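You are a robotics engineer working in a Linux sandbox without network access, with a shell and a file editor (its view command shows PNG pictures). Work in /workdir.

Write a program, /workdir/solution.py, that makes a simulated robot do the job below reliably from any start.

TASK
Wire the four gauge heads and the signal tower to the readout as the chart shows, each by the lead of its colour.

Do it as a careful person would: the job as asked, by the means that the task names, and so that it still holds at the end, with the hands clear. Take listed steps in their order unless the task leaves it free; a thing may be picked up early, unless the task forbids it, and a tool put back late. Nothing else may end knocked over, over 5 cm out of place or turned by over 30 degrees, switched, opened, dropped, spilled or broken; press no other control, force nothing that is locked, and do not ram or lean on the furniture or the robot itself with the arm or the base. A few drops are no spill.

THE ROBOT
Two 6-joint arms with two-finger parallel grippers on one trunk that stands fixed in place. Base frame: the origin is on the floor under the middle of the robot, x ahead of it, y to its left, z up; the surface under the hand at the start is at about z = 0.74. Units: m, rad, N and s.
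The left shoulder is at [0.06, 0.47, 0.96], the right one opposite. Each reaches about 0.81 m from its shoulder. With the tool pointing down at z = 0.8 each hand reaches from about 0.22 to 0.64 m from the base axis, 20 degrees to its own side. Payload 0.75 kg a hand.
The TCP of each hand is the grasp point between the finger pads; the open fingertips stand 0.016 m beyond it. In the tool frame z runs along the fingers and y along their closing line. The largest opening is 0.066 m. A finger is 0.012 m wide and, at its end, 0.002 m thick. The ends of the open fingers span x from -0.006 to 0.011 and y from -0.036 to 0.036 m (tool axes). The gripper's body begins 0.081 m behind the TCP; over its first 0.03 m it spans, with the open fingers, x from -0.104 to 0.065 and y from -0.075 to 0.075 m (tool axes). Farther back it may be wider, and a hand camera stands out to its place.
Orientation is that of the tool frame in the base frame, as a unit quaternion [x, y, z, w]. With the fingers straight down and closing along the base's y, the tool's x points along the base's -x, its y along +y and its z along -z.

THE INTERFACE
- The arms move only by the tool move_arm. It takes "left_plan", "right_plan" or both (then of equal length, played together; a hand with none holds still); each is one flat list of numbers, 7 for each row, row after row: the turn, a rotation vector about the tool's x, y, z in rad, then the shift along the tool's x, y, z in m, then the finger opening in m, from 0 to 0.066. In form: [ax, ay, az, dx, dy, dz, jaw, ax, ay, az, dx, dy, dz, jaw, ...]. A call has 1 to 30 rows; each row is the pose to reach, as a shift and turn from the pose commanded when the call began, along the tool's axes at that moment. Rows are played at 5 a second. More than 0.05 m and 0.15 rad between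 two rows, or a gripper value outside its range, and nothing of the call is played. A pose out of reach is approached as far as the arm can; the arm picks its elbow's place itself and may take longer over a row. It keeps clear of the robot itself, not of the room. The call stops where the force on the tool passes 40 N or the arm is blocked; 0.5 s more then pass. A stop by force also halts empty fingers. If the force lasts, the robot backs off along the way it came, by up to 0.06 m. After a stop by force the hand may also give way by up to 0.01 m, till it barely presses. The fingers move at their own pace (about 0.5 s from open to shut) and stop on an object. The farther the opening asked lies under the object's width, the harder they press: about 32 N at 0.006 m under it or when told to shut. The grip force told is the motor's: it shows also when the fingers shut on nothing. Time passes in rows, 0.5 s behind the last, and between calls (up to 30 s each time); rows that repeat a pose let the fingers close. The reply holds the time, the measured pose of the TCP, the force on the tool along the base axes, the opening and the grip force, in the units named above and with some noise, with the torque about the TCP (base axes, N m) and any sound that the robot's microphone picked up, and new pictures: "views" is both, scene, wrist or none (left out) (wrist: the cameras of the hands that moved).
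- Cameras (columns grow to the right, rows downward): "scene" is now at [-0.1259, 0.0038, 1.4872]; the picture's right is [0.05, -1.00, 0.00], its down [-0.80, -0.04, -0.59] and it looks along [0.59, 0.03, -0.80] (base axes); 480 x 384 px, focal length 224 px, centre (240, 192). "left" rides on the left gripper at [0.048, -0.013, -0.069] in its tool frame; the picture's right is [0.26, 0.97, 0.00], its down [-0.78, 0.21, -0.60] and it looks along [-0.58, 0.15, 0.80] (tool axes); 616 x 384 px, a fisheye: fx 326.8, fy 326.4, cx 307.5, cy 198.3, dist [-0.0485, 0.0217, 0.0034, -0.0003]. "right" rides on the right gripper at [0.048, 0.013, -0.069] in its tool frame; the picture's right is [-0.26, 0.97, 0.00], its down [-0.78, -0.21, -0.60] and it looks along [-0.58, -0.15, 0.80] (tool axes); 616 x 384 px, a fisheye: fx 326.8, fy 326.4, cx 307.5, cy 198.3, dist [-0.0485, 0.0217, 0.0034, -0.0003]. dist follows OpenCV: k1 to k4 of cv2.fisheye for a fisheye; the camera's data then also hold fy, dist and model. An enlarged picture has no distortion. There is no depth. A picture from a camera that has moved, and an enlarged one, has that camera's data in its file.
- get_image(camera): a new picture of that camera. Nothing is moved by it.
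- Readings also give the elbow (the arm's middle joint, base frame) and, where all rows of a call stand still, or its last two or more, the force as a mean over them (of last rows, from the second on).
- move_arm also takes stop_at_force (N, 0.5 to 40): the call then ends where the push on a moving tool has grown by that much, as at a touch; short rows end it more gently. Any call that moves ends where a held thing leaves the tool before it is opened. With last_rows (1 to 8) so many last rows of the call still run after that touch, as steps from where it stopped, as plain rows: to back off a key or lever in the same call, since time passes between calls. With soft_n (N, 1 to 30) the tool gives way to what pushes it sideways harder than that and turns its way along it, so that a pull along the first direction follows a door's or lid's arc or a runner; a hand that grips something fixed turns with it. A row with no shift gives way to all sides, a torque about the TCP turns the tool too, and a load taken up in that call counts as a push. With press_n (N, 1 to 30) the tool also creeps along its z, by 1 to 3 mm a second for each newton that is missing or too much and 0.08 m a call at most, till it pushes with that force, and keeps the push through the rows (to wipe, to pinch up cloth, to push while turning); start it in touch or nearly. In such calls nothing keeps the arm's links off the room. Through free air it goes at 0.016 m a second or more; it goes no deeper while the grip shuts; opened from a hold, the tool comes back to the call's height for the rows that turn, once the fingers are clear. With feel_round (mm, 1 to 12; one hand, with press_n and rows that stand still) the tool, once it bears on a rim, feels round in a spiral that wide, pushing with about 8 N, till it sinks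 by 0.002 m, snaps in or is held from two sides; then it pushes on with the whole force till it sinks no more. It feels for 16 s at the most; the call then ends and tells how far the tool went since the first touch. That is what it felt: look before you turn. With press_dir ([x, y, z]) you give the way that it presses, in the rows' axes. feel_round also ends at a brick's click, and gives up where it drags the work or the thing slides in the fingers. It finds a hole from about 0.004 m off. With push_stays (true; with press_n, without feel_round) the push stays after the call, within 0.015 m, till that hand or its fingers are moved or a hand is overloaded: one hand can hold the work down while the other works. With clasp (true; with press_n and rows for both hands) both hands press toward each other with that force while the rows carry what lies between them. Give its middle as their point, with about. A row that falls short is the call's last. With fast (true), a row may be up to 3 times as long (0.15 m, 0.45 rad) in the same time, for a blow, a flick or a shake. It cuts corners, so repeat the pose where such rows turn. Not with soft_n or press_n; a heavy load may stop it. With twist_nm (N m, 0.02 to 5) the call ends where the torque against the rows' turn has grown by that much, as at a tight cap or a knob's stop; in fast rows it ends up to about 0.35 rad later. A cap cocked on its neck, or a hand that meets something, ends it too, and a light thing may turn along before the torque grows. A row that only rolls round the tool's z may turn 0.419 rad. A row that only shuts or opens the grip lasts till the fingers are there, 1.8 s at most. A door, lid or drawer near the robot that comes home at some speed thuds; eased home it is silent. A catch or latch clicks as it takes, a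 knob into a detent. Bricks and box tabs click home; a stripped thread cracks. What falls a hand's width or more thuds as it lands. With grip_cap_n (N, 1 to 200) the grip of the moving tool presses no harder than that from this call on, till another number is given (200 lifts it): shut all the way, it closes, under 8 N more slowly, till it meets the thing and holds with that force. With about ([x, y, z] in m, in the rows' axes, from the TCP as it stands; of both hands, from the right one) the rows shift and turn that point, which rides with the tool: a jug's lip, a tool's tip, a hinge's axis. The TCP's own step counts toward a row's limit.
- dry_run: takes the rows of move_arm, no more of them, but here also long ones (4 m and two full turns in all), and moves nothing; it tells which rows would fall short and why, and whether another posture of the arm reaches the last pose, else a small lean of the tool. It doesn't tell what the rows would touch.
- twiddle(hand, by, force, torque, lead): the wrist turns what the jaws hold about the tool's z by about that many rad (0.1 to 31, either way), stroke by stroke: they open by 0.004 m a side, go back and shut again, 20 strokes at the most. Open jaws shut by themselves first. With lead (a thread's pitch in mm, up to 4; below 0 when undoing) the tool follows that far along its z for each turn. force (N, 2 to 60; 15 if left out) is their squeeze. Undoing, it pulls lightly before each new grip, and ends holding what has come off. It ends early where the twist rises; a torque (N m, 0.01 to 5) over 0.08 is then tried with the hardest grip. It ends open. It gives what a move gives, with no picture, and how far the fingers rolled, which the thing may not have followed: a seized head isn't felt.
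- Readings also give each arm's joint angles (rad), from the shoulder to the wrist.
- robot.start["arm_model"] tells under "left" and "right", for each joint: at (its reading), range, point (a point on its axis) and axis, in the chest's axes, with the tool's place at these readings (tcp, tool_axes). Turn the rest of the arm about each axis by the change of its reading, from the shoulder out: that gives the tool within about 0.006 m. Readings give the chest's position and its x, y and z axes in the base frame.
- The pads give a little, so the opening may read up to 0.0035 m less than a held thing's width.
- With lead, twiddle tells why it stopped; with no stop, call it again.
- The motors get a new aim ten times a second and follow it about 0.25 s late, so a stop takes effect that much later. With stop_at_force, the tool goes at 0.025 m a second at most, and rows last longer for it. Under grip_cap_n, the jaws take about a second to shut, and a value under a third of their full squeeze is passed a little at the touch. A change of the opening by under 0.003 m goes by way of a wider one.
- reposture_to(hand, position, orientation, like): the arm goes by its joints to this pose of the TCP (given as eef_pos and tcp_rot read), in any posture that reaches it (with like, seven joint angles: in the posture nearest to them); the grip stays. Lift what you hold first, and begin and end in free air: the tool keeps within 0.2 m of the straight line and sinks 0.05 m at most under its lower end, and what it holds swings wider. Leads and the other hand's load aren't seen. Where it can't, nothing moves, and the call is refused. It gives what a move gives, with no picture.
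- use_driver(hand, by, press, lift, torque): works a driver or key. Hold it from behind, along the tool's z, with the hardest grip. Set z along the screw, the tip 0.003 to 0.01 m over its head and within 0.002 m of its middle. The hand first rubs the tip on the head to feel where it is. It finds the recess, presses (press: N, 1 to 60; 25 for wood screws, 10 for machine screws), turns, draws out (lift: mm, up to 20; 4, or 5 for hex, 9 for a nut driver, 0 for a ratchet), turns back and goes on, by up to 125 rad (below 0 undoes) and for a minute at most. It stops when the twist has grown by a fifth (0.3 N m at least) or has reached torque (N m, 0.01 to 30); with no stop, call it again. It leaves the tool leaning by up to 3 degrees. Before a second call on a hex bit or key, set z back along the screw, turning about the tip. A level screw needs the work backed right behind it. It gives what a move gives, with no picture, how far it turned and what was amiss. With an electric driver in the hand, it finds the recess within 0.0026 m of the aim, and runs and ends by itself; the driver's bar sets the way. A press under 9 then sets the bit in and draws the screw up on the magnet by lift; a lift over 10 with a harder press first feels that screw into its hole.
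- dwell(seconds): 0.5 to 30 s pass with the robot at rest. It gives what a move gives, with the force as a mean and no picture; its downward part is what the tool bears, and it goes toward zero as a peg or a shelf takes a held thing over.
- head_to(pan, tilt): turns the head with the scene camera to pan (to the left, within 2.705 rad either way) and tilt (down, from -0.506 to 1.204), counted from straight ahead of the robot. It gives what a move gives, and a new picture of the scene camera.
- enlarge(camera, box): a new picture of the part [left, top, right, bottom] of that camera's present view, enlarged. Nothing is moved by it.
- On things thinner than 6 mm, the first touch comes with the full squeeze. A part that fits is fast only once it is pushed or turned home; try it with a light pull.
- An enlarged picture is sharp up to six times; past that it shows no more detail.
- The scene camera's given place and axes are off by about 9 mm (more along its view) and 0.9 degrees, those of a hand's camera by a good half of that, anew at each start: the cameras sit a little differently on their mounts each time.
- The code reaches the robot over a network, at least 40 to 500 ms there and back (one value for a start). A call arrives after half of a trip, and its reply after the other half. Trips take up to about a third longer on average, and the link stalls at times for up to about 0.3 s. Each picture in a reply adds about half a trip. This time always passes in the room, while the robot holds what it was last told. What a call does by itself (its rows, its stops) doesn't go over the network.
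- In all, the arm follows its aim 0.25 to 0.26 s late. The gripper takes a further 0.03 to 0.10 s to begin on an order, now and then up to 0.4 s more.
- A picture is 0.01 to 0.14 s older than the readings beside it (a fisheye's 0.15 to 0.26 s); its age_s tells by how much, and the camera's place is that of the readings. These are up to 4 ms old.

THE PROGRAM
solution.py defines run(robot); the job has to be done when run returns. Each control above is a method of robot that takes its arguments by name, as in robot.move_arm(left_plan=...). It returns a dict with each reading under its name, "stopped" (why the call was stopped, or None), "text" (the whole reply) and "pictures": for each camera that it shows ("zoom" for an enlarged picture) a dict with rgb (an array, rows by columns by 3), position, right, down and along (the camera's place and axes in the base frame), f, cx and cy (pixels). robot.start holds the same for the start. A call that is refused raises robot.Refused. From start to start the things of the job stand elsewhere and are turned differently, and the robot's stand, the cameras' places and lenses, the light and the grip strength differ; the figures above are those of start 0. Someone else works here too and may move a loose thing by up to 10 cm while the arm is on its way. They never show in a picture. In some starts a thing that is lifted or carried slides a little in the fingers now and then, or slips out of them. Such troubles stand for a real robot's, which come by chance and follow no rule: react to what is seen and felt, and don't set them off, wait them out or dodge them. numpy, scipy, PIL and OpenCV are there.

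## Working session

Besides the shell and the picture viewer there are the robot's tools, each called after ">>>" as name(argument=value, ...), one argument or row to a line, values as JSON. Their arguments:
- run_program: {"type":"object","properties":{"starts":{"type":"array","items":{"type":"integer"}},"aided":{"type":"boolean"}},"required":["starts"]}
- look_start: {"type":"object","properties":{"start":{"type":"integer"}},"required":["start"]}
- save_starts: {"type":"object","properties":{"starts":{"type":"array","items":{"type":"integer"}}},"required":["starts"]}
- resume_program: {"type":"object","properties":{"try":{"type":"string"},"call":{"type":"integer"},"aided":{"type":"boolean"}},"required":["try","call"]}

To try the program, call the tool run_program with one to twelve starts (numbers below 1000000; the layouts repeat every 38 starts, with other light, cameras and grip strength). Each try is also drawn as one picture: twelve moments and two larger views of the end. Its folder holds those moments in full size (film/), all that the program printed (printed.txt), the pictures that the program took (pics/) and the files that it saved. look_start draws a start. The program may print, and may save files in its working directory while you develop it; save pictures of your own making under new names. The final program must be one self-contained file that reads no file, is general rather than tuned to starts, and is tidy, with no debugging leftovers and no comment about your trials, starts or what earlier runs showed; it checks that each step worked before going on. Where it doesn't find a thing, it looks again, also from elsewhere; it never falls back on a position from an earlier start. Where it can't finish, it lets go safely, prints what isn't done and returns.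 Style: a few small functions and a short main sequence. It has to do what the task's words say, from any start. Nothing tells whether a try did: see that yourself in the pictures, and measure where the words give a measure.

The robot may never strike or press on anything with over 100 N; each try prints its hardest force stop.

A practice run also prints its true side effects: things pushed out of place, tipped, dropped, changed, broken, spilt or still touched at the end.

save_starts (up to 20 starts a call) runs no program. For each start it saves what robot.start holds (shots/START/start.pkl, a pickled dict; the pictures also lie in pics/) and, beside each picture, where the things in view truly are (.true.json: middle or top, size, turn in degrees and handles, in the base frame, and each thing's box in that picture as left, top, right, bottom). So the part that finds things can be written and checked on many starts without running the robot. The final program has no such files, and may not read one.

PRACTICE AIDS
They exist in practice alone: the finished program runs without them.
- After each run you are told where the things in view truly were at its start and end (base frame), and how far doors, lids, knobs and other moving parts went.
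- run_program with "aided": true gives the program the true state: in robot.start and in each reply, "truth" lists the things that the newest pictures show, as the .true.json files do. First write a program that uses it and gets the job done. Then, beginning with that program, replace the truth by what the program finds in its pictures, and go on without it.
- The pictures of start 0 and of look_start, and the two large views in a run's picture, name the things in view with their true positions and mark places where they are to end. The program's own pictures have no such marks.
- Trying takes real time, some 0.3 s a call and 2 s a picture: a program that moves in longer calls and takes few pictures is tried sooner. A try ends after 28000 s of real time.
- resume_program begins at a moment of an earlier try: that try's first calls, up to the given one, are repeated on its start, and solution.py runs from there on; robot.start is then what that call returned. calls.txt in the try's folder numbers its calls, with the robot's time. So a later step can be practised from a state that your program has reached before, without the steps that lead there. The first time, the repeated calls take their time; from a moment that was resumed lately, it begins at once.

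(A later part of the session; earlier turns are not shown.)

```bash
cd /workdir; cat src/c_arm.py src/d_calibration.py src/e_bench.py
```

```text
# ---------------------------------------------------------------- an arm

FINGERTIP = frame((0, np.pi, 0), (0.0075, 0, 0.0165))      # the hand's frame in the tool's
STICTION = np.array([3.5, 12, 7, 4, 4, 2]) * 1e-3           # rad that a joint trails its aim
STIFFNESS = np.array([66, 200, 235, 52, 110, 9])            # N m a rad
REACH = 0.6                                                 # from the shoulder to the wrist
WIDE, AJAR, SHUT = 0.066, 0.029, 0.0


@cache
def hand_points(opening):
    """Points on the fingers, the gripper's body, its cameras and the wrist."""
    parts = [lattice((-0.012, 0.025), np.linspace(-0.075, 0.075, 11), (0.09, 0.118)),
             lattice((0.045, 0.065, 0.085, 0.105), (-0.025, 0, 0.025), (0.115, 0.155)),
             lattice((-0.058, -0.041), (-0.027, 0, 0.027), (0.08, 0.105)),
             lattice((-0.035, 0.035), (-0.035, 0.035), (0.16, 0.2, 0.25))]
    for height in (0, 0.008, 0.016, 0.025, 0.035, 0.045, 0.055, 0.065, 0.078):
        grown = min(height, 0.065)
        side = opening / 2 + 0.002 + 0.28 * grown
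        parts.append(lattice(np.linspace(-0.31 * grown, 0.009 + 0.41 * grown, 4), (-side, side), (height,)))
    return np.vstack(parts)


class Arm:
    """An arm with soft joints whose readings are off by errors that calibration finds."""

    def __init__(self, robot, side):
        model, chest = robot.start["arm_model"][side], np.array(robot.start["chest position"])
        axes, points, self.rest, self.limits = (np.delete(model[key], 2, 0)
                                                for key in ("axis", "point", "at", "range"))
        self.axes, self.points = unit(axes), points + chest
        self.tool_at_rest = frame(turn_of(np.transpose(model["tool_axes"])), model["tcp"] + chest)
        self.robot, self.side, self.sign = robot, side, 1 if side == "left" else -1
        self.popped = False                                  # a plug was heard coming out
        self.take(robot.start)
        self.aim, self.aim_known, self.jaw = self.tool, True, WIDE
        self.mount = inverse(self.tool @ FINGERTIP) @ given_pose(robot.start["pictures"][side])
        self.fingers = None                                  # where the open fingers show in its camera
        self.errors = np.zeros(12)                           # joint offsets, base shift, camera turn
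        self.lags = np.array([-STICTION, STICTION])          # when turning back, and forth

    def chain(self, angles):
        """The tool's pose at these angles, and its Jacobian."""
        link, axes, points = np.eye(4), [], []
        for axis, point, angle in zip(self.axes, self.points, angles - self.rest):
            axes.append(link[:3, :3] @ axis)
            points.append(apply(link, point))
            joint = frame(axis * angle)
            joint[:3, 3] = point - joint[:3, :3] @ point
            link = link @ joint
        tool = link @ self.tool_at_rest
        return tool, np.hstack([axes, np.cross(axes, tool[:3, 3] - points)]).T

    def unchain(self, goal, angles):
        for _ in range(25):
            tool, jacobian = self.chain(angles)
            miss = np.r_[turn_of(goal[:3, :3] @ tool[:3, :3].T), goal[:3, 3] - tool[:3, 3]]
            if np.abs(miss).max() < 1e-5:
                break
            step = np.linalg.solve(jacobian.T @ jacobian + 1e-5 * np.eye(6), jacobian.T @ miss)
            angles = angles + step * min(1, 0.5 / np.abs(step).max())
        return angles

    def hand_at(self, angles):
        return frame(place=self.errors[6:9]) @ self.chain(angles + self.errors[:6])[0] @ FINGERTIP

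    def camera_at(self, angles):
        return self.hand_at(angles) @ frame(self.errors[9:]) @ self.mount

    def angles_for(self, hand, near):
        tool = frame(place=-self.errors[6:9]) @ hand @ inverse(FINGERTIP)
        return self.unchain(tool, near + self.errors[:6]) - self.errors[:6]

    def strain(self, angles, push):
        """How far each joint gives when the fingertips push with that force."""
        tool, jacobian = self.chain(angles + self.errors[:6])
        return jacobian.T @ np.r_[np.cross(tool[:3, :3] @ FINGERTIP[:3, 3], push), push] / STIFFNESS

    def wrist(self, hand):
        """The way from the shoulder to the wrist."""
        return apply(hand, (0.0075, 0, 0.216)) - self.points[1]

    def torque(self, point, push):
        """What a push asks of the first joint, which is soft and soon counts as blocked."""
        return abs(np.cross(point - self.points[0], push)[2])

    def posture(self, hand, spare=0.0):
        """Joint angles that put the hand there with so many rad to spare, or None."""
        wrist = self.wrist(hand)
        if not 0.12 < np.linalg.norm(wrist) < REACH + 0.02:
            return None
        heading = np.arctan2(wrist[1], wrist[0]) * self.axes[0, 2]
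        angles = np.array([heading, 0.4, 1.2, 0, 1.3, 0])
        tool, jacobian = self.chain(angles)
        angles[5] = turn_of(hand @ inverse(tool @ FINGERTIP)) @ jacobian[:3, 5]
        angles = (self.angles_for(hand, angles) + np.pi) % (2 * np.pi) - np.pi
        room = min(*angles - self.limits[:, 0], *self.limits[:, 1] - angles,
                   angles[2] - 0.17, 2.08 - abs(angles[3]), (angles[4] - 0.04) / 2, (3.06 - abs(angles[5])) / 2)
        return angles if room > 0.03 + spare and distance(self.hand_at(angles), hand) < 0.001 else None

    @property
    def hand(self):
        return self.hand_at(self.angles)

    def take(self, reply):
        self.tool = frame(Rotation.from_quat(reply[self.side + "_tcp_rot"]).as_rotvec(),
                          reply[self.side + "_eef_pos"])
        self.angles = self.unchain(self.tool, np.delete(reply[self.side + "_joint angles"], 2))
        self.opening, self.force = reply[self.side + "_opening"], np.array(reply[self.side + "_force"])
        self.clicked = bool(re.search("heard:.*(snap|click)", reply.get("text", "")))
        self.popped |= bool(re.search("heard:.*pop", reply.get("text", "")))

    def play(self, rows):
        plan = [float(value) for row in rows for value in (*turn_of(row), *row[:3, 3], self.jaw)]
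        reply = self.robot.move_arm(**{self.side + "_plan": plan})
        self.take(reply)
        self.aim = frame(turn_of(self.aim @ rows[-1]), apply(self.aim, rows[-1][:3, 3]))
        if reply["stopped"] or re.search("commanded pose is now|out of reach", reply["text"]):
            self.aim, self.aim_known = self.tool, False
            raise Setback(f"the {self.side} arm fell short ({reply['stopped'] or 'out of reach'})")

    def renew_aim(self):
        """In free air: commands the present pose outright, since rows count from the last command."""
        self.aim, self.aim_known = self.tool, True
        self.take(self.robot.reposture_to(
            hand=self.side, position=self.aim[:3, 3].tolist(), like=np.insert(self.angles, 2, 0).tolist(),
            orientation=Rotation.from_matrix(self.aim[:3, :3]).as_quat().tolist()))

    def send(self, postures):
        """Aims the joints at each posture in turn."""
        aims = [self.aim]
        for angles in np.clip(postures, self.limits[:, 0] + 0.05, self.limits[:, 1] - 0.02):
            aims += between(aims[-1], self.chain(angles)[0], 0.048)
        aims = aims[1:] + aims[-1:]
        for first in range(0, len(aims), 30):
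            self.play(inverse(self.aim) @ aims[first:first + 30])

    def follow(self, path, learn=0.0, push=(0, 0, 0)):
        """Moves the hand along poses; each joint is led by its lag, and by what a push asks of it."""
        postures = [self.angles]
        for hand in path:
            postures.append(self.angles_for(hand, postures[-1]))
        forth = np.clip((postures[-1] - postures[-2]) / 0.003 + 0.5, 0, 1)
        lead = self.lags[0] * (1 - forth) + self.lags[1] * forth + self.strain(postures[-1], push)
        self.send(np.array(postures[1:]) + lead)
        if self.aim_known and distance(self.hand, path[-1]) < 0.025:
            gain = learn * np.array([0.7, 1, 0.8, 0.5, 0.5, 0.5]) * np.where([forth < 0.25, forth > 0.75], 1, 0.4)
            self.lags = np.sort(np.clip(self.lags + gain * (postures[-1] - self.angles), -0.04, 0.04), 0)

    def go(self, hand, learn=0.0):
        self.follow(between(self.hand, hand, 0.02), learn)

    def grip(self, opening):
        self.jaw = opening
        self.play([np.eye(4)] * 3)

    def release(self):
        """Eases off and lets go."""
        if self.jaw == SHUT:
            self.go(self.hand)
            self.grip(min(self.opening + 0.016, WIDE))

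    def look(self):
        return View(self.robot.get_image(camera=self.side)["pictures"][self.side], self.camera_at(self.angles))

    def look_at(self, point, width):
        """An enlarged picture, that many metres wide, round a point."""
        view = View(self.robot.start["pictures"][self.side], self.camera_at(self.angles))
        half = min(view.focal[0] * width / 2 / np.linalg.norm(point - view.camera[:3, 3]), 150)
        middle = np.clip(view.project(point), half, np.array(view.rgb.shape[1::-1]) - half)
        reply = self.robot.enlarge(camera=self.side, box=np.r_[middle - half, middle + half].round().tolist())
        return View(reply["pictures"]["zoom"], view.camera)


# ---------------------------------------------------------------- calibration

ARM_DOUBT = np.r_[np.radians([1, 1, 1, 3, 3, 3]), [0.005] * 3, np.radians([0.5] * 3)]
HEAD_DOUBT = np.r_[np.radians([0.8] * 3), 0.007, 0.007, 0.018]
VIEWPOINTS = ((-0.18, 0.06, 0.19, -10, -10, 38), (-0.12, 0.0, 0.11, 0, -20, 30),
              (-0.13, 0.03, 0.12, 40, -10, 25), (-0.10, 0.05, 0.17, 65, 0, 12),
              (-0.12, 0.15, 0.08, 0, 10, 20), (-0.12, 0.24, 0.12, 10, -15, 15),
              (-0.12, 0.12, 0.12, -45, 0, 30), (-0.10, 0.13, 0.17, -75, 0, 20),
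              (-0.19, 0.05, 0.06, -30, 0, 18))


def centre_mount(arm, views):
    """Shifts the hand camera's place so that the open fingertips lie where it sees them."""
    grey = np.max([blur(view.rgb.mean(2), 0.7) for view in views], 0)
    labels, parts = blobs(grey < 0.6 * np.median(grey[:80]))
    fingers = np.isin(labels, [k for k, _, top, _, height, _ in parts if top + height == len(grey)])
    arm.fingers = morph(fingers, cv2.MORPH_DILATE, 7)
    rays = views[0].rays(np.argwhere(fingers)[:, ::-1]) @ arm.mount[:3, :3].T
    rays, eye = rays / -rays[:, 2:], arm.mount[:3, 3]
    x, y, _ = (eye + rays * eye[2]).T
    tips = [rays[np.argmin(np.where(side * y > 0, x + 0.5 * side * y, 1))] for side in (1, -1)]
    seen_from = -np.mean(tips, 0) * arm.opening / (tips[0][1] - tips[1][1])
    if np.linalg.norm(seen_from - eye) < 0.025:
        arm.mount[:3, 3] = seen_from


def match_rings(view, marks, sockets, doubt):
    """(ray in the camera, socket) for the marks that one small turn of the camera explains."""
    seen = view.rays([pixel for _, pixel, _ in marks])
    places = apply(inverse(view.camera), [socket.at[:3, 3] for socket in sockets])
    expected, sizes = unit(places), 0.018 * view.focal[0] / np.linalg.norm(places, axis=1)
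    pairs = np.array([(m, s) for m, (ring, _, size) in enumerate(marks) for s, socket in enumerate(sockets)
                      if ring is socket.ring and 0.7 < size / sizes[s] < 1.4
                      and np.linalg.norm(seen[m] - expected[s]) < 3 * doubt])
    best, most = [], 1.0
    for two in itertools.combinations(pairs, 2):
        m, s = np.transpose(two)
        if m[0] != m[1] and s[0] != s[1]:
            turn = Rotation.align_vectors(expected[s], seen[m])[0]
            miss = np.linalg.norm(turn.apply(seen[pairs[:, 0]]) - expected[pairs[:, 1]], axis=1) / 0.03
            score = np.maximum(1 - miss ** 2, 0).sum() - 0.2 * (turn.magnitude() / doubt) ** 2
            if score > most:
                best, most = pairs[miss < 1], score
    return [(seen[m], sockets[s]) for m, s in best]


def adjust(bench, sightings):
    """Fits the errors of the arms and of the scene camera to (arm, angles, matched rings)."""
    rays = apply(inverse(bench.camera), [socket.at[:3, 3] for socket in bench.sockets])
    doubts = np.r_[HEAD_DOUBT, ARM_DOUBT, ARM_DOUBT]

    def misses(scaled):
        bench.camera_error, bench.arms[0].errors, bench.arms[1].errors = np.split(scaled * doubts, (6, 18))
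        camera = bench.camera
        for socket, ray in zip(bench.sockets, rays @ camera[:3, :3].T):
            socket.at[:3, 3] = camera[:3, 3] + ray * (SOCKET_Z - camera[2, 3]) / ray[2]
        found = [(distance(a.at, b.at) - PORT_PITCH) / 0.0003 for a, b in zip(bench.ports, bench.ports[1:])]
        for arm, angles, matches in sightings:
            into_camera = inverse(arm.camera_at(angles))
            for ray, socket in matches:
                found.extend((unit(apply(into_camera, socket.at[:3, 3])) - ray) / 0.005)
        return np.r_[scaled, np.arcsinh(found)]

    start = np.r_[bench.camera_error, bench.arms[0].errors, bench.arms[1].errors] / doubts
    misses(start + least_squares(lambda step: misses(start + step), 0 * start, method="lm", ftol=1e-3).x)


def calibrate(bench):
    """Each hand looks at the sockets from several sides, which shows how its readings are off."""
    sightings = []
    adjust(bench, sightings)
    bench.align_ports(bench.ports)
    for arm, port in zip(bench.arms, (bench.ports[0], bench.ports[-1])):
        mirror = (1, arm.sign, 1, arm.sign, arm.sign, 1)
        hands = [port.at @ pose(*np.multiply(viewpoint, mirror)) for viewpoint in VIEWPOINTS]
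        shots = [(angles, view := arm.look(), ring_marks(view)) for angles in bench.tour(arm, hands)]
        centre_mount(arm, [view for _, view, _ in shots])
        known = 0
        for angles, view, marks in sorted(shots, key=lambda shot: -len(shot[2])):
            view.camera = arm.camera_at(angles)
            matches = match_rings(view, marks, bench.sockets, 0.03 if known else 0.09) if marks else []
            if len(matches) >= (2 if known else 5):
                known += 1
                sightings.append((arm, angles, matches))
                adjust(bench, sightings)
        if known < 3:
            raise Setback(f"the {arm.side} hand saw too few sockets")


# ---------------------------------------------------------------- the bench

PLATFORM = (np.eye(4), (-0.3, -0.8, 0.6), (0.18, 0.8, 0.835))           # on which the arms stand
BRINK = (np.eye(4), (0, -0.8, 0.7), (0.236, 0.8, TABLE_Z - 0.007))      # the gap before the bench


class Bench:
    """The arms, the sockets and what the scene camera last saw."""

    def __init__(self, robot):
        self.robot = robot
        self.arms = [Arm(robot, "left"), Arm(robot, "right")]
        self.overview = robot.head_to(pan=0, tilt=0.9)["pictures"]["scene"]
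        self.camera_error = np.zeros(6)
        self.ports, self.heads, self.plugs = [], [], []
        self.readout = self.view = self.top = None
        self.courses = {}            # where each lead lay before the first plug went in
        self.in_vain = []            # the moves that left their socket empty

    @property
    def camera(self):
        return given_pose(self.overview) @ frame(*np.split(self.camera_error, 2))

    @property
    def sockets(self):
        return self.ports + self.heads

    def empty(self, colour):
        return [socket for socket in self.sockets if socket.colour == colour and not socket.done]

    def loose(self, colour):
        return [plug for plug in self.plugs if plug.colour == colour]

    def failures(self, colour):
        return sum(move.plug.colour == colour for move in self.in_vain)

    def devices(self, moved=()):
        """Boxes round the devices; moved gives the poses of those heads that are to stand elsewhere."""
        places = {head: head.at for head in self.heads} | dict(moved)
        boxes = [(at, *box) for head, at in places.items() for box in head.shape]
        return boxes if self.readout is None else [(self.readout, *READOUT_SHAPE), *boxes]

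    def obstacles(self, moved=()):
        return [PLATFORM, BRINK, *self.devices(moved), *((s.at, *PLUG_SHAPE) for s in self.sockets if s.done)]

    def photograph(self, far_point):
        """A sharp picture of the bench up to a point, put together from enlargements."""
        self.overview = self.robot.get_image(camera="scene")["pictures"]["scene"]
        whole, tile = View(self.overview, self.camera), np.array([80, 64])
        corners = whole.project([(0.2, 0.5, TABLE_Z), (0.2, -0.5, TABLE_Z), far_point])
        counts = np.ceil(np.ptp(corners, axis=0) / tile).astype(int)
        first = np.array([corners[:2, 0].mean(), corners[:2, 1].mean()]) - counts * tile * (0.5, 1)
        first = np.clip(first.astype(int), 0, whole.rgb.shape[1::-1] - counts * tile)
        pictures, tiles = [], []
        for left, top in first + lattice(*map(range, counts))[:, :2].astype(int) * tile:
            box = np.r_[left, top, (left, top) + tile]
            pictures.append(self.robot.enlarge(camera="scene", box=box.tolist())["pictures"]["zoom"])
            rgb = pictures[-1]["rgb"].astype(np.float32)
            small = cv2.resize(rgb, tile, interpolation=cv2.INTER_AREA).sum(2) + 1
            gains = whole.rgb[box[1]:box[3], box[0]:box[2]].sum(2) / small
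            tiles.append(rgb * np.median(gains[small >= small.mean()]))
        rgb = np.hstack([np.vstack(column) for column in np.split(np.array(tiles), counts[0])])
        return View({**pictures[0], "rgb": rgb}, self.camera)

    def travel(self, arm, goal, lowest=0.9, load=np.zeros((0, 3))):
        """Takes the hand to a pose by the shortest way that keeps clear of things."""
        start, last = arm.hand, arm.posture(goal)
        if last is None:
            raise Setback(f"out of the {arm.side} arm's reach")
        points, boxes = np.vstack([hand_points(max(arm.opening, arm.jaw)), load]), self.obstacles()
        turns = [arm.hand_at(angles) for angles in np.linspace(arm.angles, last, 9)]
        turning = 8 * max(np.linalg.norm(turn_of(inverse(a) @ b)) for a, b in zip(turns, turns[1:]))
        step = 0.03 if len(load) else 0.044

        def way(height, back):
            up, over = (frame(place=(0, 0, max(0, height - end[2, 3]))) @ end for end in (start, goal))
            leave, arrive = up[:3, 3] - (back, 0, 0), over[:3, 3] - back * levelled(goal)[:3, 0]
            count = int(max(np.linalg.norm(arrive - leave) / step, turning / 0.125)) + 2
            across = [frame(turn_of(arm.hand_at(angles)), place) for angles, place
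                      in zip(np.linspace(arm.angles, last, count), np.linspace(leave, arrive, count))]
            stops = [start, up, *across, over, goal]
            return [hand for a, b in zip(stops, stops[1:]) if np.abs(a - b).max() > 1e-3
                    for hand in between(a, b, step)] or [goal]

        def cost(path):
            crowding = sum(max(0, 1 - clearance(apply(hand, points), boxes) / 0.015) ** 3 for hand in path)
            overreach = 30 * max(0, max(np.linalg.norm(arm.wrist(hand)) for hand in path) - REACH)
            return crowding + overreach + sum(distance(a, b) for a, b in zip([start] + path, path))

        arm.follow(min((way(lowest + rise, back) for rise in (0, 0.03, 0.06, 0.1, 0.14)
                        for back in (0, 0.04, 0.09)), key=cost), learn=0.8)
        if distance(arm.hand, goal) > (0.025 if arm.aim_known else 0.1):
            raise Setback(f"the {arm.side} hand did not arrive")

    def park(self, arm):
        self.travel(arm, pose(0.28, 0.5 * arm.sign, 1.03), 0.93)
        if not arm.aim_known:
            arm.renew_aim()

    def tour(self, arm, hands, until=bool):
        """Halts at each of those poses that the hand can safely take, then parks it."""
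        arm.jaw = WIDE
        for hand in hands:
            free = clearance(apply(hand, hand_points(WIDE)), self.obstacles()) > 0.025
            if not until() and free and arm.posture(hand, 0.045) is not None:
                self.travel(arm, hand, 0.88)
                yield arm.angles
        self.park(arm)

    def align_ports(self, seen):
        """Places the readout and all its sockets by those that were seen."""
        sides = {port: PORT_PITCH * ((len(self.ports) - 1) / 2 - k) for k, port in enumerate(self.ports)}
        self.readout = levelled(facing(seen[0], seen[-1])) @ pose(y=-(sides[seen[0]] + sides[seen[-1]]) / 2)
        for port, side in sides.items():
            port.at = self.readout @ pose(y=side)

    def recognise(self, found):
        """Takes sockets that were seen empty for known ones, by label and place; returns the others."""
        def score(new, old):
            apart = distance(new.at, old.at)
            if new.ring is not old.ring or apart > 0.15:
                return 0
            return old.named_in(new.label) + 0.5 * (apart < (0.04 if old.lost else 0.02)) - apart

        scores = np.array([[score(new, old) for old in self.sockets] for new in found]).reshape(-1, len(self.sockets))
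        seen = {self.sockets[old]: found[new] for new, old in zip(*linear_sum_assignment(scores, maximize=True))
                if scores[new, old] > 0.66}
        for socket, sight in seen.items():
            socket.at, socket.done, socket.lost = sight.at, False, False
        if seen.keys() & self.ports:
            self.align_ports([port for port in self.ports if port in seen])
        return [sight for sight in found if sight not in seen.values()]

    def survey(self):
        """Looks where the sockets and the loose plugs are now, and which sockets are empty."""
        self.view = self.photograph((max(s.at[0, 3] for s in self.sockets) + 0.03, 0, SOCKET_Z + 0.04))
        for head in self.heads:
            if head.done:
                head.lost = not see_seated(self.view, head) and any(arm.popped for arm in self.arms)
        for arm in self.arms:
            arm.popped = False
        self.recognise(find_sockets(self.view))
        self.plugs = []
        self.top = self.note_plugs(self.view)
        if not any(socket.done for socket in self.sockets):
            self.courses |= {colour: course(self.loose(colour)) for colour in COLOURS if len(self.loose(colour)) == 2}

    def note_plugs(self, view, colours=COLOURS, least_score=1.6, least_fit=0):
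        top = TopView(view, [PLATFORM, BRINK, *self.devices()])
        for colour in filter(self.empty, colours):
            for guess in top.plugs(colour, least_score):
                known = [(s.at, 0.026) for s in self.sockets if s.done and s.colour == colour]
                known += [(plug.at, 0.014) for plug in self.loose(colour)]
                fresh = all(np.linalg.norm(middle_of(guess) - view.on_level(view.project(middle_of(at)), guess[2, 3]))
                            > reach for at, reach in known)
                if fresh and len(known) < 2 and clearance(middle_of(guess)[None], self.devices()) > 0.002:
                    at, found = fit_plug(view, colour, guess, (0, 0, 0.06, 0.0015, 0.0015, 0))
                    if found >= least_fit:
                        self.plugs.append(Plug(at, colour, top))
        return top


def assign_colours(bench, chart):
    for end, sockets in enumerate((bench.heads, bench.ports)):
        scores = [[word_match(chart[colour][end], socket.label) if colour in chart else 0.6
                   for colour in COLOURS] for socket in sockets]
        for k, colour in zip(*linear_sum_assignment(scores, maximize=True)):
            sockets[k].colour, sockets[k].word = COLOURS[colour], chart.get(COLOURS[colour], (None, None))[end]


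def search_heads(bench):
    """Looks with the hand cameras for the sockets of heads that the scene camera does not show."""
    def complete():
        return sum(not head.lost for head in bench.heads) >= len(COLOURS)

    lost = [head.at for head in bench.heads if head.lost]
    for arm in sorted(bench.arms, key=lambda arm: -arm.sign * (lost[0][1, 3] if lost else -1)):
        own = sorted((head for head in bench.heads if arm.sign * (head.at - bench.readout)[1, 3] > 0),
                     key=lambda head: -arm.sign * head.at[1, 3])
        places = lost + [head.at @ pose(x, y) for x, y in ((0.12, 0), (0, 0.11), (0, -0.11)) for head in own]
        hands = [place @ pose(yaw=yaw * arm.sign) @ pose(-0.11, 0, 0.155, tilt=22)
                 for place in places for yaw in (-45, -20, 40)]
        if not complete():
            for _ in bench.tour(arm, hands, until=complete):
                found = find_sockets(arm.look_at(apply(arm.hand, (0.045, 0, -0.185)), 0.24))
                fresh = [socket for socket in bench.recognise([s for s in found if s.ring is HEAD_RING])
                         if clearance(apply(socket.at, [HEAD_MIDDLE]), bench.devices()) > 0.02]
                bench.heads += fresh[:len(COLOURS) - len(bench.heads)]
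    for head in bench.heads:
        head.lost = False


def search_chart(bench, chart):
    """Reads further rows of the chart with the hand cameras."""
    for arm in bench.arms:
        hands = [bench.readout @ pose(-0.03, side * arm.sign, 0.27, -100 * side * arm.sign, 0, 55)
                 for side in (0.05, 0.15)]
        if len(chart) < len(COLOURS) - 1:
            for _ in bench.tour(arm, hands):
                view = arm.look_at(apply(bench.readout, (0.2, 0, 0.16)), 0.4)
                chart = read_chart(view, bench.readout) | chart
    return chart


def search_plugs(bench, colour):
    """Looks along the bench with the hand cameras; in the end a half-covered plug will do."""
    def complete():
        return len(bench.loose(colour)) >= len(bench.empty(colour))

    shown = (bench.top.maps[colour] * bench.top.inland)[:, :350].sum(1) + 1e-6
    near = TopView.CORNER[1] + np.average(np.arange(len(shown)), weights=shown) / 1000
    for arm in sorted(bench.arms, key=lambda arm: -arm.sign * near):
        hands = [pose(0.29, y * arm.sign, 0.9, -90 * arm.sign)
                 for y in sorted((0.08, 0.2, 0.32, 0.44, 0.56), key=lambda y: abs(y - 0.05 - arm.sign * near))]
        if not complete():
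            for _ in bench.tour(arm, hands, until=complete):
                view = arm.look()
                view.rgb[arm.fingers] = BLANK
                bench.note_plugs(view)
    if not bench.loose(colour):
        bench.note_plugs(bench.view, [colour], least_score=1.15, least_fit=0.4)


def read_station(bench):
    """Finds the sockets, and from the chart which colour of lead each is to get."""
    for arm in bench.arms:
        bench.park(arm)
    view = bench.photograph((0.85, 0, 1.05))
    sockets = find_sockets(view)
    bench.ports, bench.heads = find_ports(view, sockets), [s for s in sockets if s.ring is HEAD_RING]
    if len(bench.ports) != len(COLOURS) or not bench.heads:
        raise Setback("the readout's sockets are not all in view")
    calibrate(bench)
    bench.align_ports(bench.ports)
    view.camera = bench.camera
    chart = search_chart(bench, read_chart(view, bench.readout))
    if len(chart) < len(COLOURS) - 1:
        raise Setback("the chart could not be read")
    search_heads(bench)
    assign_colours(bench, chart)
    bench.heads = [head for head in bench.heads if head.colour]
    for head in bench.heads:
        head.origin = head.at.copy()
```

```bash
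cd /workdir; cat src/f_plan.py src/g_job.py
```

```text
# ---------------------------------------------------------------- choosing what to do next

STANDOFF, CABLE_STEP, CLICK_FORCE = 0.014, 0.007, 10
PLUG_POINTS = lattice((PIN, 0, -0.015, -0.03, -0.045), (-0.006, 0.006), (-0.007,))
FINGER_ROOM = lattice(np.linspace(-0.024, -0.006, 7), (-0.016, -0.012, 0.012, 0.016))
# The hand's poses in the plug's frame, each with what it costs: for plugging in, and for shifting.
GRIPS = [(abs(tilt - 23) / 20, pose(-back, 0, -0.0044, tilt=tilt))
         for tilt, back in ((23, 0.02), (15, 0.021), (29, 0.019), (36, 0.018))]
ANY_GRIPS = [(cost + (yaw > 0), pose(-BODY / 2, yaw=yaw) @ pose(BODY / 2) @ grip) for yaw in (0, 180)
             for cost, grip in GRIPS + [(1, pose(-0.018, 0, -0.0044))]]


@dataclass(eq=False)
class Hold:
    """How an arm holds a plug at one place; at is the plug's frame there, rolled with the hand."""
    cost: float
    arm: Arm
    grip: np.ndarray
    at: np.ndarray
    roll: float


@dataclass(eq=False)
class Move:
    """What is done with a plug next, on its way to a socket: connect, reseat, hand_over or tug."""
    cost: float
    action: Callable
    plug: Plug
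    pick: Hold
    place: Hold
    socket: Socket
    arrived: bool = False          # the plug got as far as the socket's mouth


def holds(arms, grips, at, approach, rolls, boxes, opening=AJAR):
    """For each grip and arm, the best lean round a frame's x axis with which the hand fits there."""
    steps = np.array([[at @ frame((np.radians(roll), 0, 0)) @ step for step in approach] for roll in rolls])
    boxes = [box for box in boxes if clearance(at[None, :3, 3], [box]) < 0.2]
    for cost, grip in grips:
        hands = steps @ grip
        points = hand_points(opening) @ hands[..., :3, :3].swapaxes(2, 3) + hands[..., None, :3, 3]
        rooms = np.broadcast_to(clearance(points.reshape(len(rolls), -1, 3), boxes), len(rolls))
        costs = cost + 3 * ramp(rooms, 0.012, 0) ** 2 + (np.array(rolls) / max(*rolls, 1)) ** 2
        for arm in arms:
            for k in np.argsort(costs):
                if rooms[k] > 0.001 and all(arm.posture(hand, 0.045) is not None for hand in hands[k]):
                    stretch = ramp(np.linalg.norm(arm.wrist(hands[k, 0])), REACH - 0.018, REACH - 0.004)
                    yield Hold(costs[k] + 2 * stretch, arm, grip, at @ pose(roll=rolls[k]), rolls[k])
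                    break


def cheapest(options):
    return min(options, key=lambda option: option.cost, default=None)


def bench_holds(arms, grips, at, boxes):
    return holds(arms, grips, at, (pose(), pose(z=0.045)), range(-24, 25, 8), boxes)


def socket_holds(arms, at, boxes):
    approach = (pose(-0.004), pose(-PIN - STANDOFF))
    if clearance(apply(at @ approach[1], PLUG_POINTS), boxes) > 0.001:
        for hold in holds(arms, GRIPS, at, approach, range(-48, 49, 8), boxes):
            hold.cost += 4 * ramp(hold.arm.torque(at[:3, 3], CLICK_FORCE * at[:3, 0]), 5.1, 6.1)
            yield hold


def tangle(plug):
    """How much other leads lie on a plug, or where the fingers come down beside it."""
    top = plug.top
    total = top.mean(top.clutter, plug.at, FINGER_ROOM)
    for colour in set(COLOURS) - {plug.colour}:
        rear = -0.025 if colour == "black" else -0.045
        total += 2 * top.mean(top.maps[colour], plug.at, lattice(np.linspace(rear, 0.012, 20), (-0.002, 0, 0.002)))
        total += top.mean(top.maps[colour], plug.at, FINGER_ROOM * (1, 0.65, 1)) * (colour != "black")
    return total


def curve_between(a, b, length):
    """A smooth curve of that length, seen from above, that leaves both frames backward."""
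    t = np.linspace(0, 1, 30)
    weights = np.transpose([(1 - t) ** 3, 3 * t * (1 - t) ** 2, 3 * t ** 2 * (1 - t), t ** 3])
    curves = [weights @ np.vstack([apply(a, ends), apply(b, ends[::-1])])[:, :2]
              for bulge in np.arange(0.01, 0.36, 0.005) for ends in [lattice((0, -bulge), (0,))]]
    return min(np.float32(curves), key=lambda curve: abs(cv2.arcLength(curve, False) - length))


def route(bench, colour):
    """Roughly the curve in which a lead lies once both its ends are in."""
    a, b = ([socket.at @ pose(-BODY - BOOT) for socket in bench.sockets if socket.colour == colour] * 2)[:2]
    return curve_between(a, b, CABLE)


def underfoot(socket, plugs, reach):
    """How many of these plugs lie where a lead that leaves the socket comes down."""
    return sum(ramp(distance(plug.at, socket.at @ pose(-0.04)), reach, reach / 2) for plug in plugs)


def hindrance(bench, colour):
    """How much a lead, once it is in, would lie on the other leads' plugs and before their sockets."""
    curve, others = route(bench, colour), [plug for plug in bench.plugs if plug.colour != colour]
    plugs = [cv2.pointPolygonTest(curve, middle_of(plug.at)[:2], True) for plug in others]
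    sockets = [cv2.pointPolygonTest(curve, apply(socket.at, (-0.03, 0, 0))[:2], True)
               for socket in bench.sockets if socket.colour != colour and not socket.done]
    tautness = np.linalg.norm(curve[0] - curve[-1]) / CABLE
    return (tautness * (ramp(np.array(plugs), -0.08, -0.01).sum() + ramp(np.abs(sockets), 0.04, 0.02).sum())
            + sum(underfoot(socket, others, 0.12) for socket in bench.empty(colour)))


def stopover(bench, move):
    """A free place on the bench where one hand can lay the plug for the one that plugs it in."""
    boxes, around = bench.obstacles(), lattice(np.linspace(-0.045, 0.025, 24), np.linspace(-0.025, 0.025, 17))
    anchors = [s.at @ pose(-0.05) for s in bench.sockets if s.done and s.colour == move.plug.colour]

    def cost(spot):
        turn = np.linalg.norm(turn_of(inverse(move.plug.at) @ spot))
        return (12 * (1 - bench.top.mean(bench.top.bare, spot, around)) + 0.4 * turn
                + 2 * distance(spot, move.plug.at) + 4 * abs(spot[1, 3] - move.socket.at[1, 3]))

    spots = [pose(x, y, TABLE_Z + PLUG_RADIUS, yaw) for x, y, yaw
             in lattice(np.arange(0.28, 0.5, 0.03), np.arange(-0.42, 0.43, 0.03), range(-90, 91, 30))]
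    spots = [spot for spot in spots if 0.04 < distance(spot, move.plug.at) < 0.45
             and all(distance(spot, anchor) < 0.7 * CABLE for anchor in anchors)]
    for spot in sorted(spots, key=cost):
        if clearance(apply(spot, PLUG_POINTS), boxes) > 0.05:
            ways = [cheapest(holds([hold.arm], [(0, hold.grip)], spot, (pose(), pose(0.015, 0, 0.045)), (0, -8, 8), boxes))
                    for hold in (move.pick, move.place)]
            if all(ways):
                return ways[0]
    return None


def cable_of(plug):
    """Frames along the cable that leaves a plug, x pointing back to the plug."""
    def shown(at):
        return plug.top.mean(plug.top.maps[plug.colour], at, lattice(np.linspace(-0.024, -0.002, 12), (-0.001, 0.001)))

    at = plug.at @ pose(-BODY - BOOT)
    while shown(at := max((at @ pose(yaw=yaw) for yaw in range(-30, 31, 5)), key=shown)) > 0.15:
        at = at @ pose(-CABLE_STEP)
        yield at


def course(plugs):
    """Points over a loose lead: as far as it shows from either plug, and bridged where it is hidden.

    A lead that looks too long from above is raised over something; then only its ends count.
    """
    steps = int(0.8 * CABLE / CABLE_STEP)
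    short, long = sorted(([plug.at @ pose(-BODY - BOOT), *list(itertools.islice(cable_of(plug), steps))[:-2]]
                          for plug in plugs), key=len)
    short = short[:steps // 2]
    long = long[:steps - len(short)]
    hidden = CABLE - CABLE_STEP * (len(short) + len(long) - 2)
    points = [*curve_between(short[-1], long[-1], hidden), *(at[:2, 3] for at in short + long)]
    if distance(short[-1], long[-1]) > hidden:
        points = [plug.at[:2, 3] for plug in plugs]
    return np.insert(points, 2, SOCKET_Z, 1)


def tugs(bench, plug):
    """Moves that draw a plug by its cable out of where it lies."""
    boxes, top = bench.obstacles(), plug.top
    for at in itertools.islice(cable_of(plug), 0, 16, 2):
        pick = cheapest(bench_holds(bench.arms, ANY_GRIPS, at @ pose(z=-0.005), boxes))
        for yaw, length in itertools.product((-50, -25, 0, 25, 50), (0.05, 0.07, 0.09) if pick else ()):
            shift = frame(place=-length * (at @ pose(yaw=yaw))[:3, 0])
            place = cheapest(holds([pick.arm], [(0, pick.grip)], shift @ at, [pose()], (0, -16, 16), boxes))
            if place:
                cramp = ramp(clearance(apply(shift @ plug.at, PLUG_POINTS), boxes), 0.06, 0.01)
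                clutter = tangle(Plug(shift @ plug.at, plug.colour, top)) + top.mean(top.clutter, at, FINGER_ROOM)
                clutter += 0.5 * ramp(top.mean(top.maps[plug.colour], at, lattice((-0.02, -0.014), (0,))), 0.6, 0.2)
                cost = 3.5 + (pick.cost + place.cost) / 2 + 8 * clutter + 3 * cramp + abs(yaw) / 80
                yield Move(cost + 5 * distance(at, plug.at), tug, plug, pick, place, bench.empty(plug.colour)[0])


def plug_moves(bench, plug, ways):
    """All moves for one plug; ways holds for each empty socket how a hand fits there."""
    picks = list(bench_holds(bench.arms, ANY_GRIPS, plug.at, bench.obstacles()))
    others = [other for other in bench.plugs if other is not plug]
    costs = {socket: 4 * distance(plug.at, socket.at) + 3 * underfoot(socket, others, 0.08)
             for socket in ways if ways[socket]}
    for socket, cost in costs.items():
        for pick, place in itertools.product(picks, ways[socket]):
            direct = pick.arm is place.arm and np.allclose(pick.grip, place.grip)
            yield Move(cost + 12 * tangle(plug) + pick.cost + place.cost + 2.5 * (not direct),
                       connect if direct else hand_over, plug, pick, place, socket)
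    for move in tugs(bench, plug) if costs else ():
        move.cost += min(cost + cheapest(ways[socket]).cost for socket, cost in costs.items())
        yield move


def reseats(bench, ways):
    """Moves for a plug that was left in its socket without a click."""
    for socket in ways.keys() & {move.socket for move in bench.in_vain if move.arrived}:
        at, found = fit_plug(bench.view, socket.colour, socket.at @ pose(-0.003), (0, 0, 0.05, 0.004, 0.002, 0))
        for hold in ways[socket] if found > 0.45 else ():
            yield Move(hold.cost - 6, reseat, Plug(at, socket.colour, bench.top), hold, hold, socket)


def repetition(move, earlier):
    """How much a move is like an earlier one that left its socket empty."""
    if earlier.arrived and move.socket is earlier.socket:
        return 2 if move.action is tug else (
            0.5 + (move.place.arm is earlier.place.arm) + 0.5 * (move.place.grip is earlier.place.grip))
    if earlier.arrived or move.plug.colour != earlier.plug.colour or move.action is not earlier.action:
        return 0
    return (0.5 * (move.socket is earlier.socket) + 0.5 * (move.pick.arm is earlier.pick.arm)
            + 0.5 * (move.pick.grip is earlier.pick.grip) + 1.5 * (distance(move.pick.at, earlier.pick.at) < 0.01)
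            + 1.0 * (move.action is not connect))


def lead_order(bench):
    """The colours still to do: a lead that is begun comes first, then what hinders least, from right to left."""
    def cost(colour):
        missing = max(len(bench.empty(colour)) - len(bench.loose(colour)), 0)
        away = any(straying(head, head.at) > 1.15 for head in bench.heads if head.colour == colour)
        rightness = [port.colour for port in bench.ports].index(colour)
        return (40 * len(bench.empty(colour)) + 14 * away + 3 * hindrance(bench, colour) - 1.7 * rightness
                + 5 * sum(map(tangle, bench.loose(colour))) + missing)

    return sorted(filter(bench.empty, COLOURS), key=cost)


def choose_move(bench, colour):
    """The best next move for one lead, or None."""
    ways = {socket: list(socket_holds(bench.arms, socket.at, bench.obstacles())) for socket in bench.empty(colour)}
    moves = [*reseats(bench, ways), *(move for plug in bench.loose(colour) for move in plug_moves(bench, plug, ways))]
    for move in moves:
        move.cost += sum(repetition(move, earlier) for earlier in bench.in_vain)
    stuck = set()
    for move in sorted(moves, key=lambda move: move.cost):
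        if move.action is not hand_over:
            return move
        if (move.plug, move.pick.arm, move.place.arm) not in stuck:
            stuck.add((move.plug, move.pick.arm, move.place.arm))
            move.place = stopover(bench, move)
            if move.place:
                return move
    return None


# ---------------------------------------------------------------- handling a plug

CARRY_Z = SOCKET_Z + 0.025
PATIENCE = 6                       # moves in vain after which a lead waits for the others
# How a plug is slid out from under a lead on its front or its rear: forward, up, and its tilt.
OUT_BACKWARD = ((0, 0.02, 0), (-0.004, 0.004, 0), (-0.015, 0.004, -10), (-0.027, 0.004, -20), (-0.04, 0.006, -25))
OUT_FORWARD = ((0, 0.02, 0), (0.004, 0.004, 0), (0.015, 0.006, 5), (0.03, 0.008, 10), (0.045, 0.01, 10))
# Where the pin is aimed, one after the other: toward the arm's own side, and up.
NUDGES = np.array([(0.6, 0.6), (0.6, 0.6), (2, 0.5), (0.5, 2), (0.5, -1.2), (-1.2, 0.3)]) / 1000


def see_held(arm, colour, held):
    """A close view of the held plug, and its pose in the hand."""
    if not 0.009 < arm.opening < 0.017:
        raise Setback(f"the fingers do not hold the {colour} plug")
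    view = arm.look_at((arm.hand @ held)[:3, 3], 0.06)
    at = fit_held_plug(view, colour, arm.hand @ held)
    if at is None:
        raise Setback(f"the {colour} plug sits badly between the fingers")
    return view, inverse(arm.hand) @ at


def grasp(bench, move):
    """Closes the fingers on a plug on the bench; returns where it lies."""
    arm, colour, at = move.pick.arm, move.plug.colour, move.plug.at

    def above(height):
        return at @ pose(roll=move.pick.roll) @ pose(z=height) @ move.pick.grip

    arm.jaw = AJAR - 0.0002 * abs(move.pick.roll)
    bench.travel(arm, above(0.045))
    for height, doubt in ((0.03, 0.005), (0.018, 0.002)):
        arm.go(above(height), learn=0.7)
        view = arm.look_at(middle_of(at), 0.085)
        at, found = fit_plug(view, colour, at, (0, 0.03, 20 * doubt, doubt, doubt, 0.002))
        if arm.posture(above(0)) is None:
            at = levelled(at)
        if found < 0.4 or arm.posture(above(0)) is None:
            raise Setback(f"the {colour} plug does not lie as it seemed to")
    arm.go(above(0.01), learn=0.5)
    for height in (0.0045, 0.0001 * abs(move.pick.roll)):
        if arm.force[2] < 7:
            arm.go(above(height))
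    arm.grip(SHUT)
    return at


def slide_out(bench, arm, at, hand, steps):
    """Slides a plug, which lay at that pose and was taken by that hand, along the bench; False without room."""
    path = [levelled(at) @ pose(x, 0, z, tilt=tilt) @ inverse(at) @ hand for x, z, tilt in steps]
    path.append(pose(z=0.03) @ path[-1])
    points = np.vstack([hand_points(arm.opening), apply(inverse(hand) @ at, PLUG_POINTS)])
    free = all(clearance(apply(step, points), bench.obstacles()) > 0.001 and arm.posture(step) is not None
               for step in path[2:])
    if free:
        arm.follow(path)
    return free


def pick_up(bench, move):
    """Lifts the plug, and no other lead with it unless all else has failed; returns its pose in the hand."""
    arm, colour, at = move.pick.arm, move.plug.colour, grasp(bench, move)
    hand, held = arm.hand, inverse(move.pick.grip)
    arm.go(at @ pose(roll=move.pick.roll) @ pose(z=0.04) @ move.pick.grip, learn=0.7)
    for first in (True, False):
        view, held = see_held(arm, colour, held)
        caught = caught_on(view, colour, arm.hand @ held)
        if caught is None:
            return held
        steps = OUT_BACKWARD if caught > -0.007 else OUT_FORWARD if caught < -0.023 else None
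        if not (first and steps and slide_out(bench, arm, at, hand, steps)):
            break
    if bench.failures(colour) < PATIENCE:
        raise Setback(f"another lead is caught on the {colour} plug")
    return held


def lay_down(bench, hold):
    bench.travel(hold.arm, pose(z=0.002) @ hold.at @ hold.grip, CARRY_Z, apply(inverse(hold.grip), PLUG_POINTS))


def hand_before(move, held, gap, nudge=(0, 0)):
    """The hand's pose when the tip of the pin is that far in front of the socket."""
    side, up = nudge
    return move.socket.at @ pose(-PIN - gap, side * move.place.arm.sign, up, roll=move.place.roll) @ inverse(held)


def depth_in(move, held):
    return (inverse(move.socket.at) @ move.place.arm.hand @ held)[0, 3] + PIN


def see_socket(move, held, doubts, enough):
    """Looks at the held plug and the socket before it; returns the plug's pose in the hand, and if both show."""
    arm, socket = move.place.arm, move.socket
    view, held = see_held(arm, socket.colour, held)
    room = clearance(apply(hand_before(move, held, -PIN), hand_points(arm.opening)), [(socket.at, *socket.shape[0])])
    if room < 0 or arm.posture(hand_before(move, held, -PIN)) is None:
        raise Setback(f"the {socket.colour} plug cannot be pushed in as it is held")
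    fits = [fit_ring(view, socket.ring, socket.at, doubt * np.array([0, 0, 12, 1, 1, 0.7])) for doubt in doubts]
    at, score = max(((at, found - 25 * distance(at, socket.at)) for at, found in fits), key=lambda fit: fit[1])
    if score > enough:
        socket.at = at
    return held, score > enough


def line_up(move, held, nudge):
    """Brings the pin close before the socket, by sight of both; returns the plug's pose in the hand."""
    arm, socket = move.place.arm, move.socket
    for aside in (0, 0.007, 0.014):
        if aside:
            arm.go(hand_before(move, held, STANDOFF, (-aside, 0)))
        held, seen = see_socket(move, held, (0.0015, 0.004), 0.36)
        if seen:
            break
    else:
        socket.lost = True
        raise Setback(f"the socket for the {socket.colour} plug is not where it was")
    if aside:
        arm.go(hand_before(move, held, STANDOFF + 0.002, nudge))
    arm.go(hand_before(move, held, 0.011, nudge), learn=0.6)
    held, _ = see_socket(move, held, (0.0015,), 0.31)
    arm.go(hand_before(move, held, 0.007, nudge), learn=0.6)
    if distance(arm.hand, hand_before(move, held, 0.007, nudge)) > 0.007:
        raise Setback(f"something holds the {socket.colour} plug back")
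    return held


def off_line(move, hand):
    """How far the hand is beside the line along which it should push to that pose."""
    return np.linalg.norm(np.cross((move.place.arm.hand - hand)[:3, 3], move.socket.at[:3, 0]))


def enter(move, held, nudge):
    """Sets the pin in the hole with little force; False if it has missed."""
    arm = move.place.arm
    arm.go(hand_before(move, held, 0.003, nudge), learn=0.4)
    path = [hand_before(move, held, gap, nudge) for gap in (0.001, -0.001, -0.002, -0.003, -0.005, -0.008)]
    for force in (0, 1.5, 3, 4.5):
        arm.follow(path[-2:] if force else path, push=force * unit((path[-1] - arm.hand)[:3, 3]))
        if depth_in(move, held) > (0.003 if off_line(move, path[-1]) < 0.0025 else -0.001):
            break
    return depth_in(move, held) > 0.003


def push_home(move, held):
    """Pushes harder and harder till the click, bearing down a little so that the device stays."""
    arm, axis = move.place.arm, move.socket.at[:3, 0]
    path = [frame(place=(PIN - short - depth_in(move, held)) * axis) @ arm.hand for short in (0.004, 0)]
    for force in (7, 9.5, 12, 14, 16, 18, 21):
        with suppress(Setback):
            arm.follow(path, push=force * (axis - (0, 0, 0.25)))
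        if arm.clicked:
            return
        if not arm.aim_known or off_line(move, path[-1]) > 0.0035 or depth_in(move, held) > PIN + 0.006:
            break
    raise Setback(f"the {move.socket.colour} plug did not click")


def back_off(move, held):
    """Draws the pin out; a plug that does not come along is let go."""
    move.place.arm.go(hand_before(move, held, STANDOFF))
    if depth_in(move, held) > -0.006:
        move.place.arm.release()


def connect(bench, move):
    arm, socket, held = move.place.arm, move.socket, pick_up(bench, move)
    bench.travel(arm, hand_before(move, held, STANDOFF), CARRY_Z, apply(held, PLUG_POINTS))
    for nudge in NUDGES:
        try:
            held, move.arrived = line_up(move, held, nudge), True
            if enter(move, held, nudge):
                push_home(move, held)
                socket.at[:2, 3], socket.done = (arm.hand @ held)[:2, 3], True
                return
        finally:
            if not socket.done:
                back_off(move, held)
    raise Setback(f"the {socket.colour} plug did not find its socket")


def reseat(bench, move):
    """A plug that stays in its socket without a click under the hardest push is home already."""
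    at = grasp(bench, move)
    if move.pick.arm.opening > 0.009:
        with suppress(Setback):
            push_home(move, inverse(move.pick.arm.hand) @ at)
        move.socket.done = True


def hand_over(bench, move):
    pick_up(bench, move)
    lay_down(bench, move.place)


def tug(bench, move):
    arm, hand = move.pick.arm, move.pick.at @ move.pick.grip
    arm.jaw = AJAR - 0.005
    bench.travel(arm, pose(z=0.04) @ hand)
    for height in (0.025, 0.014):
        arm.go(pose(z=height) @ hand, learn=0.7)
    for height in np.arange(0.0065, -0.004, -0.0015):
        arm.follow([pose(z=height + 0.002) @ hand, pose(z=height) @ hand])
        if arm.force[2] > 5:
            break
    arm.grip(SHUT)
    arm.go(pose(z=0.012) @ hand)
    if arm.opening < 0.001:
        raise Setback(f"the fingers missed the {move.plug.colour} cable")
    arm.go(pose(z=0.005) @ move.place.at @ move.place.grip)


def withdraw(bench, arm):
    """Lets go and takes the hand out of the way."""
    for _ in range(3):
        with suppress(Setback):
            arm.release()
            arm.go(arm.hand @ pose(z=0.035))
            bench.park(arm)
            return


def carry_out(bench, move):
    arm, lags = move.pick.arm, move.pick.arm.lags
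    try:
        move.action(bench, move)
    except Setback as setback:
        print(f"Looking again: {setback}.")
        arm.lags = lags
        if arm.jaw == SHUT and arm.opening > 0.005:
            with suppress(Setback):
                lay_down(bench, move.pick)
    if not move.socket.done:
        bench.in_vain.append(replace(move, plug=replace(move.plug, top=None)))
    withdraw(bench, arm)
```

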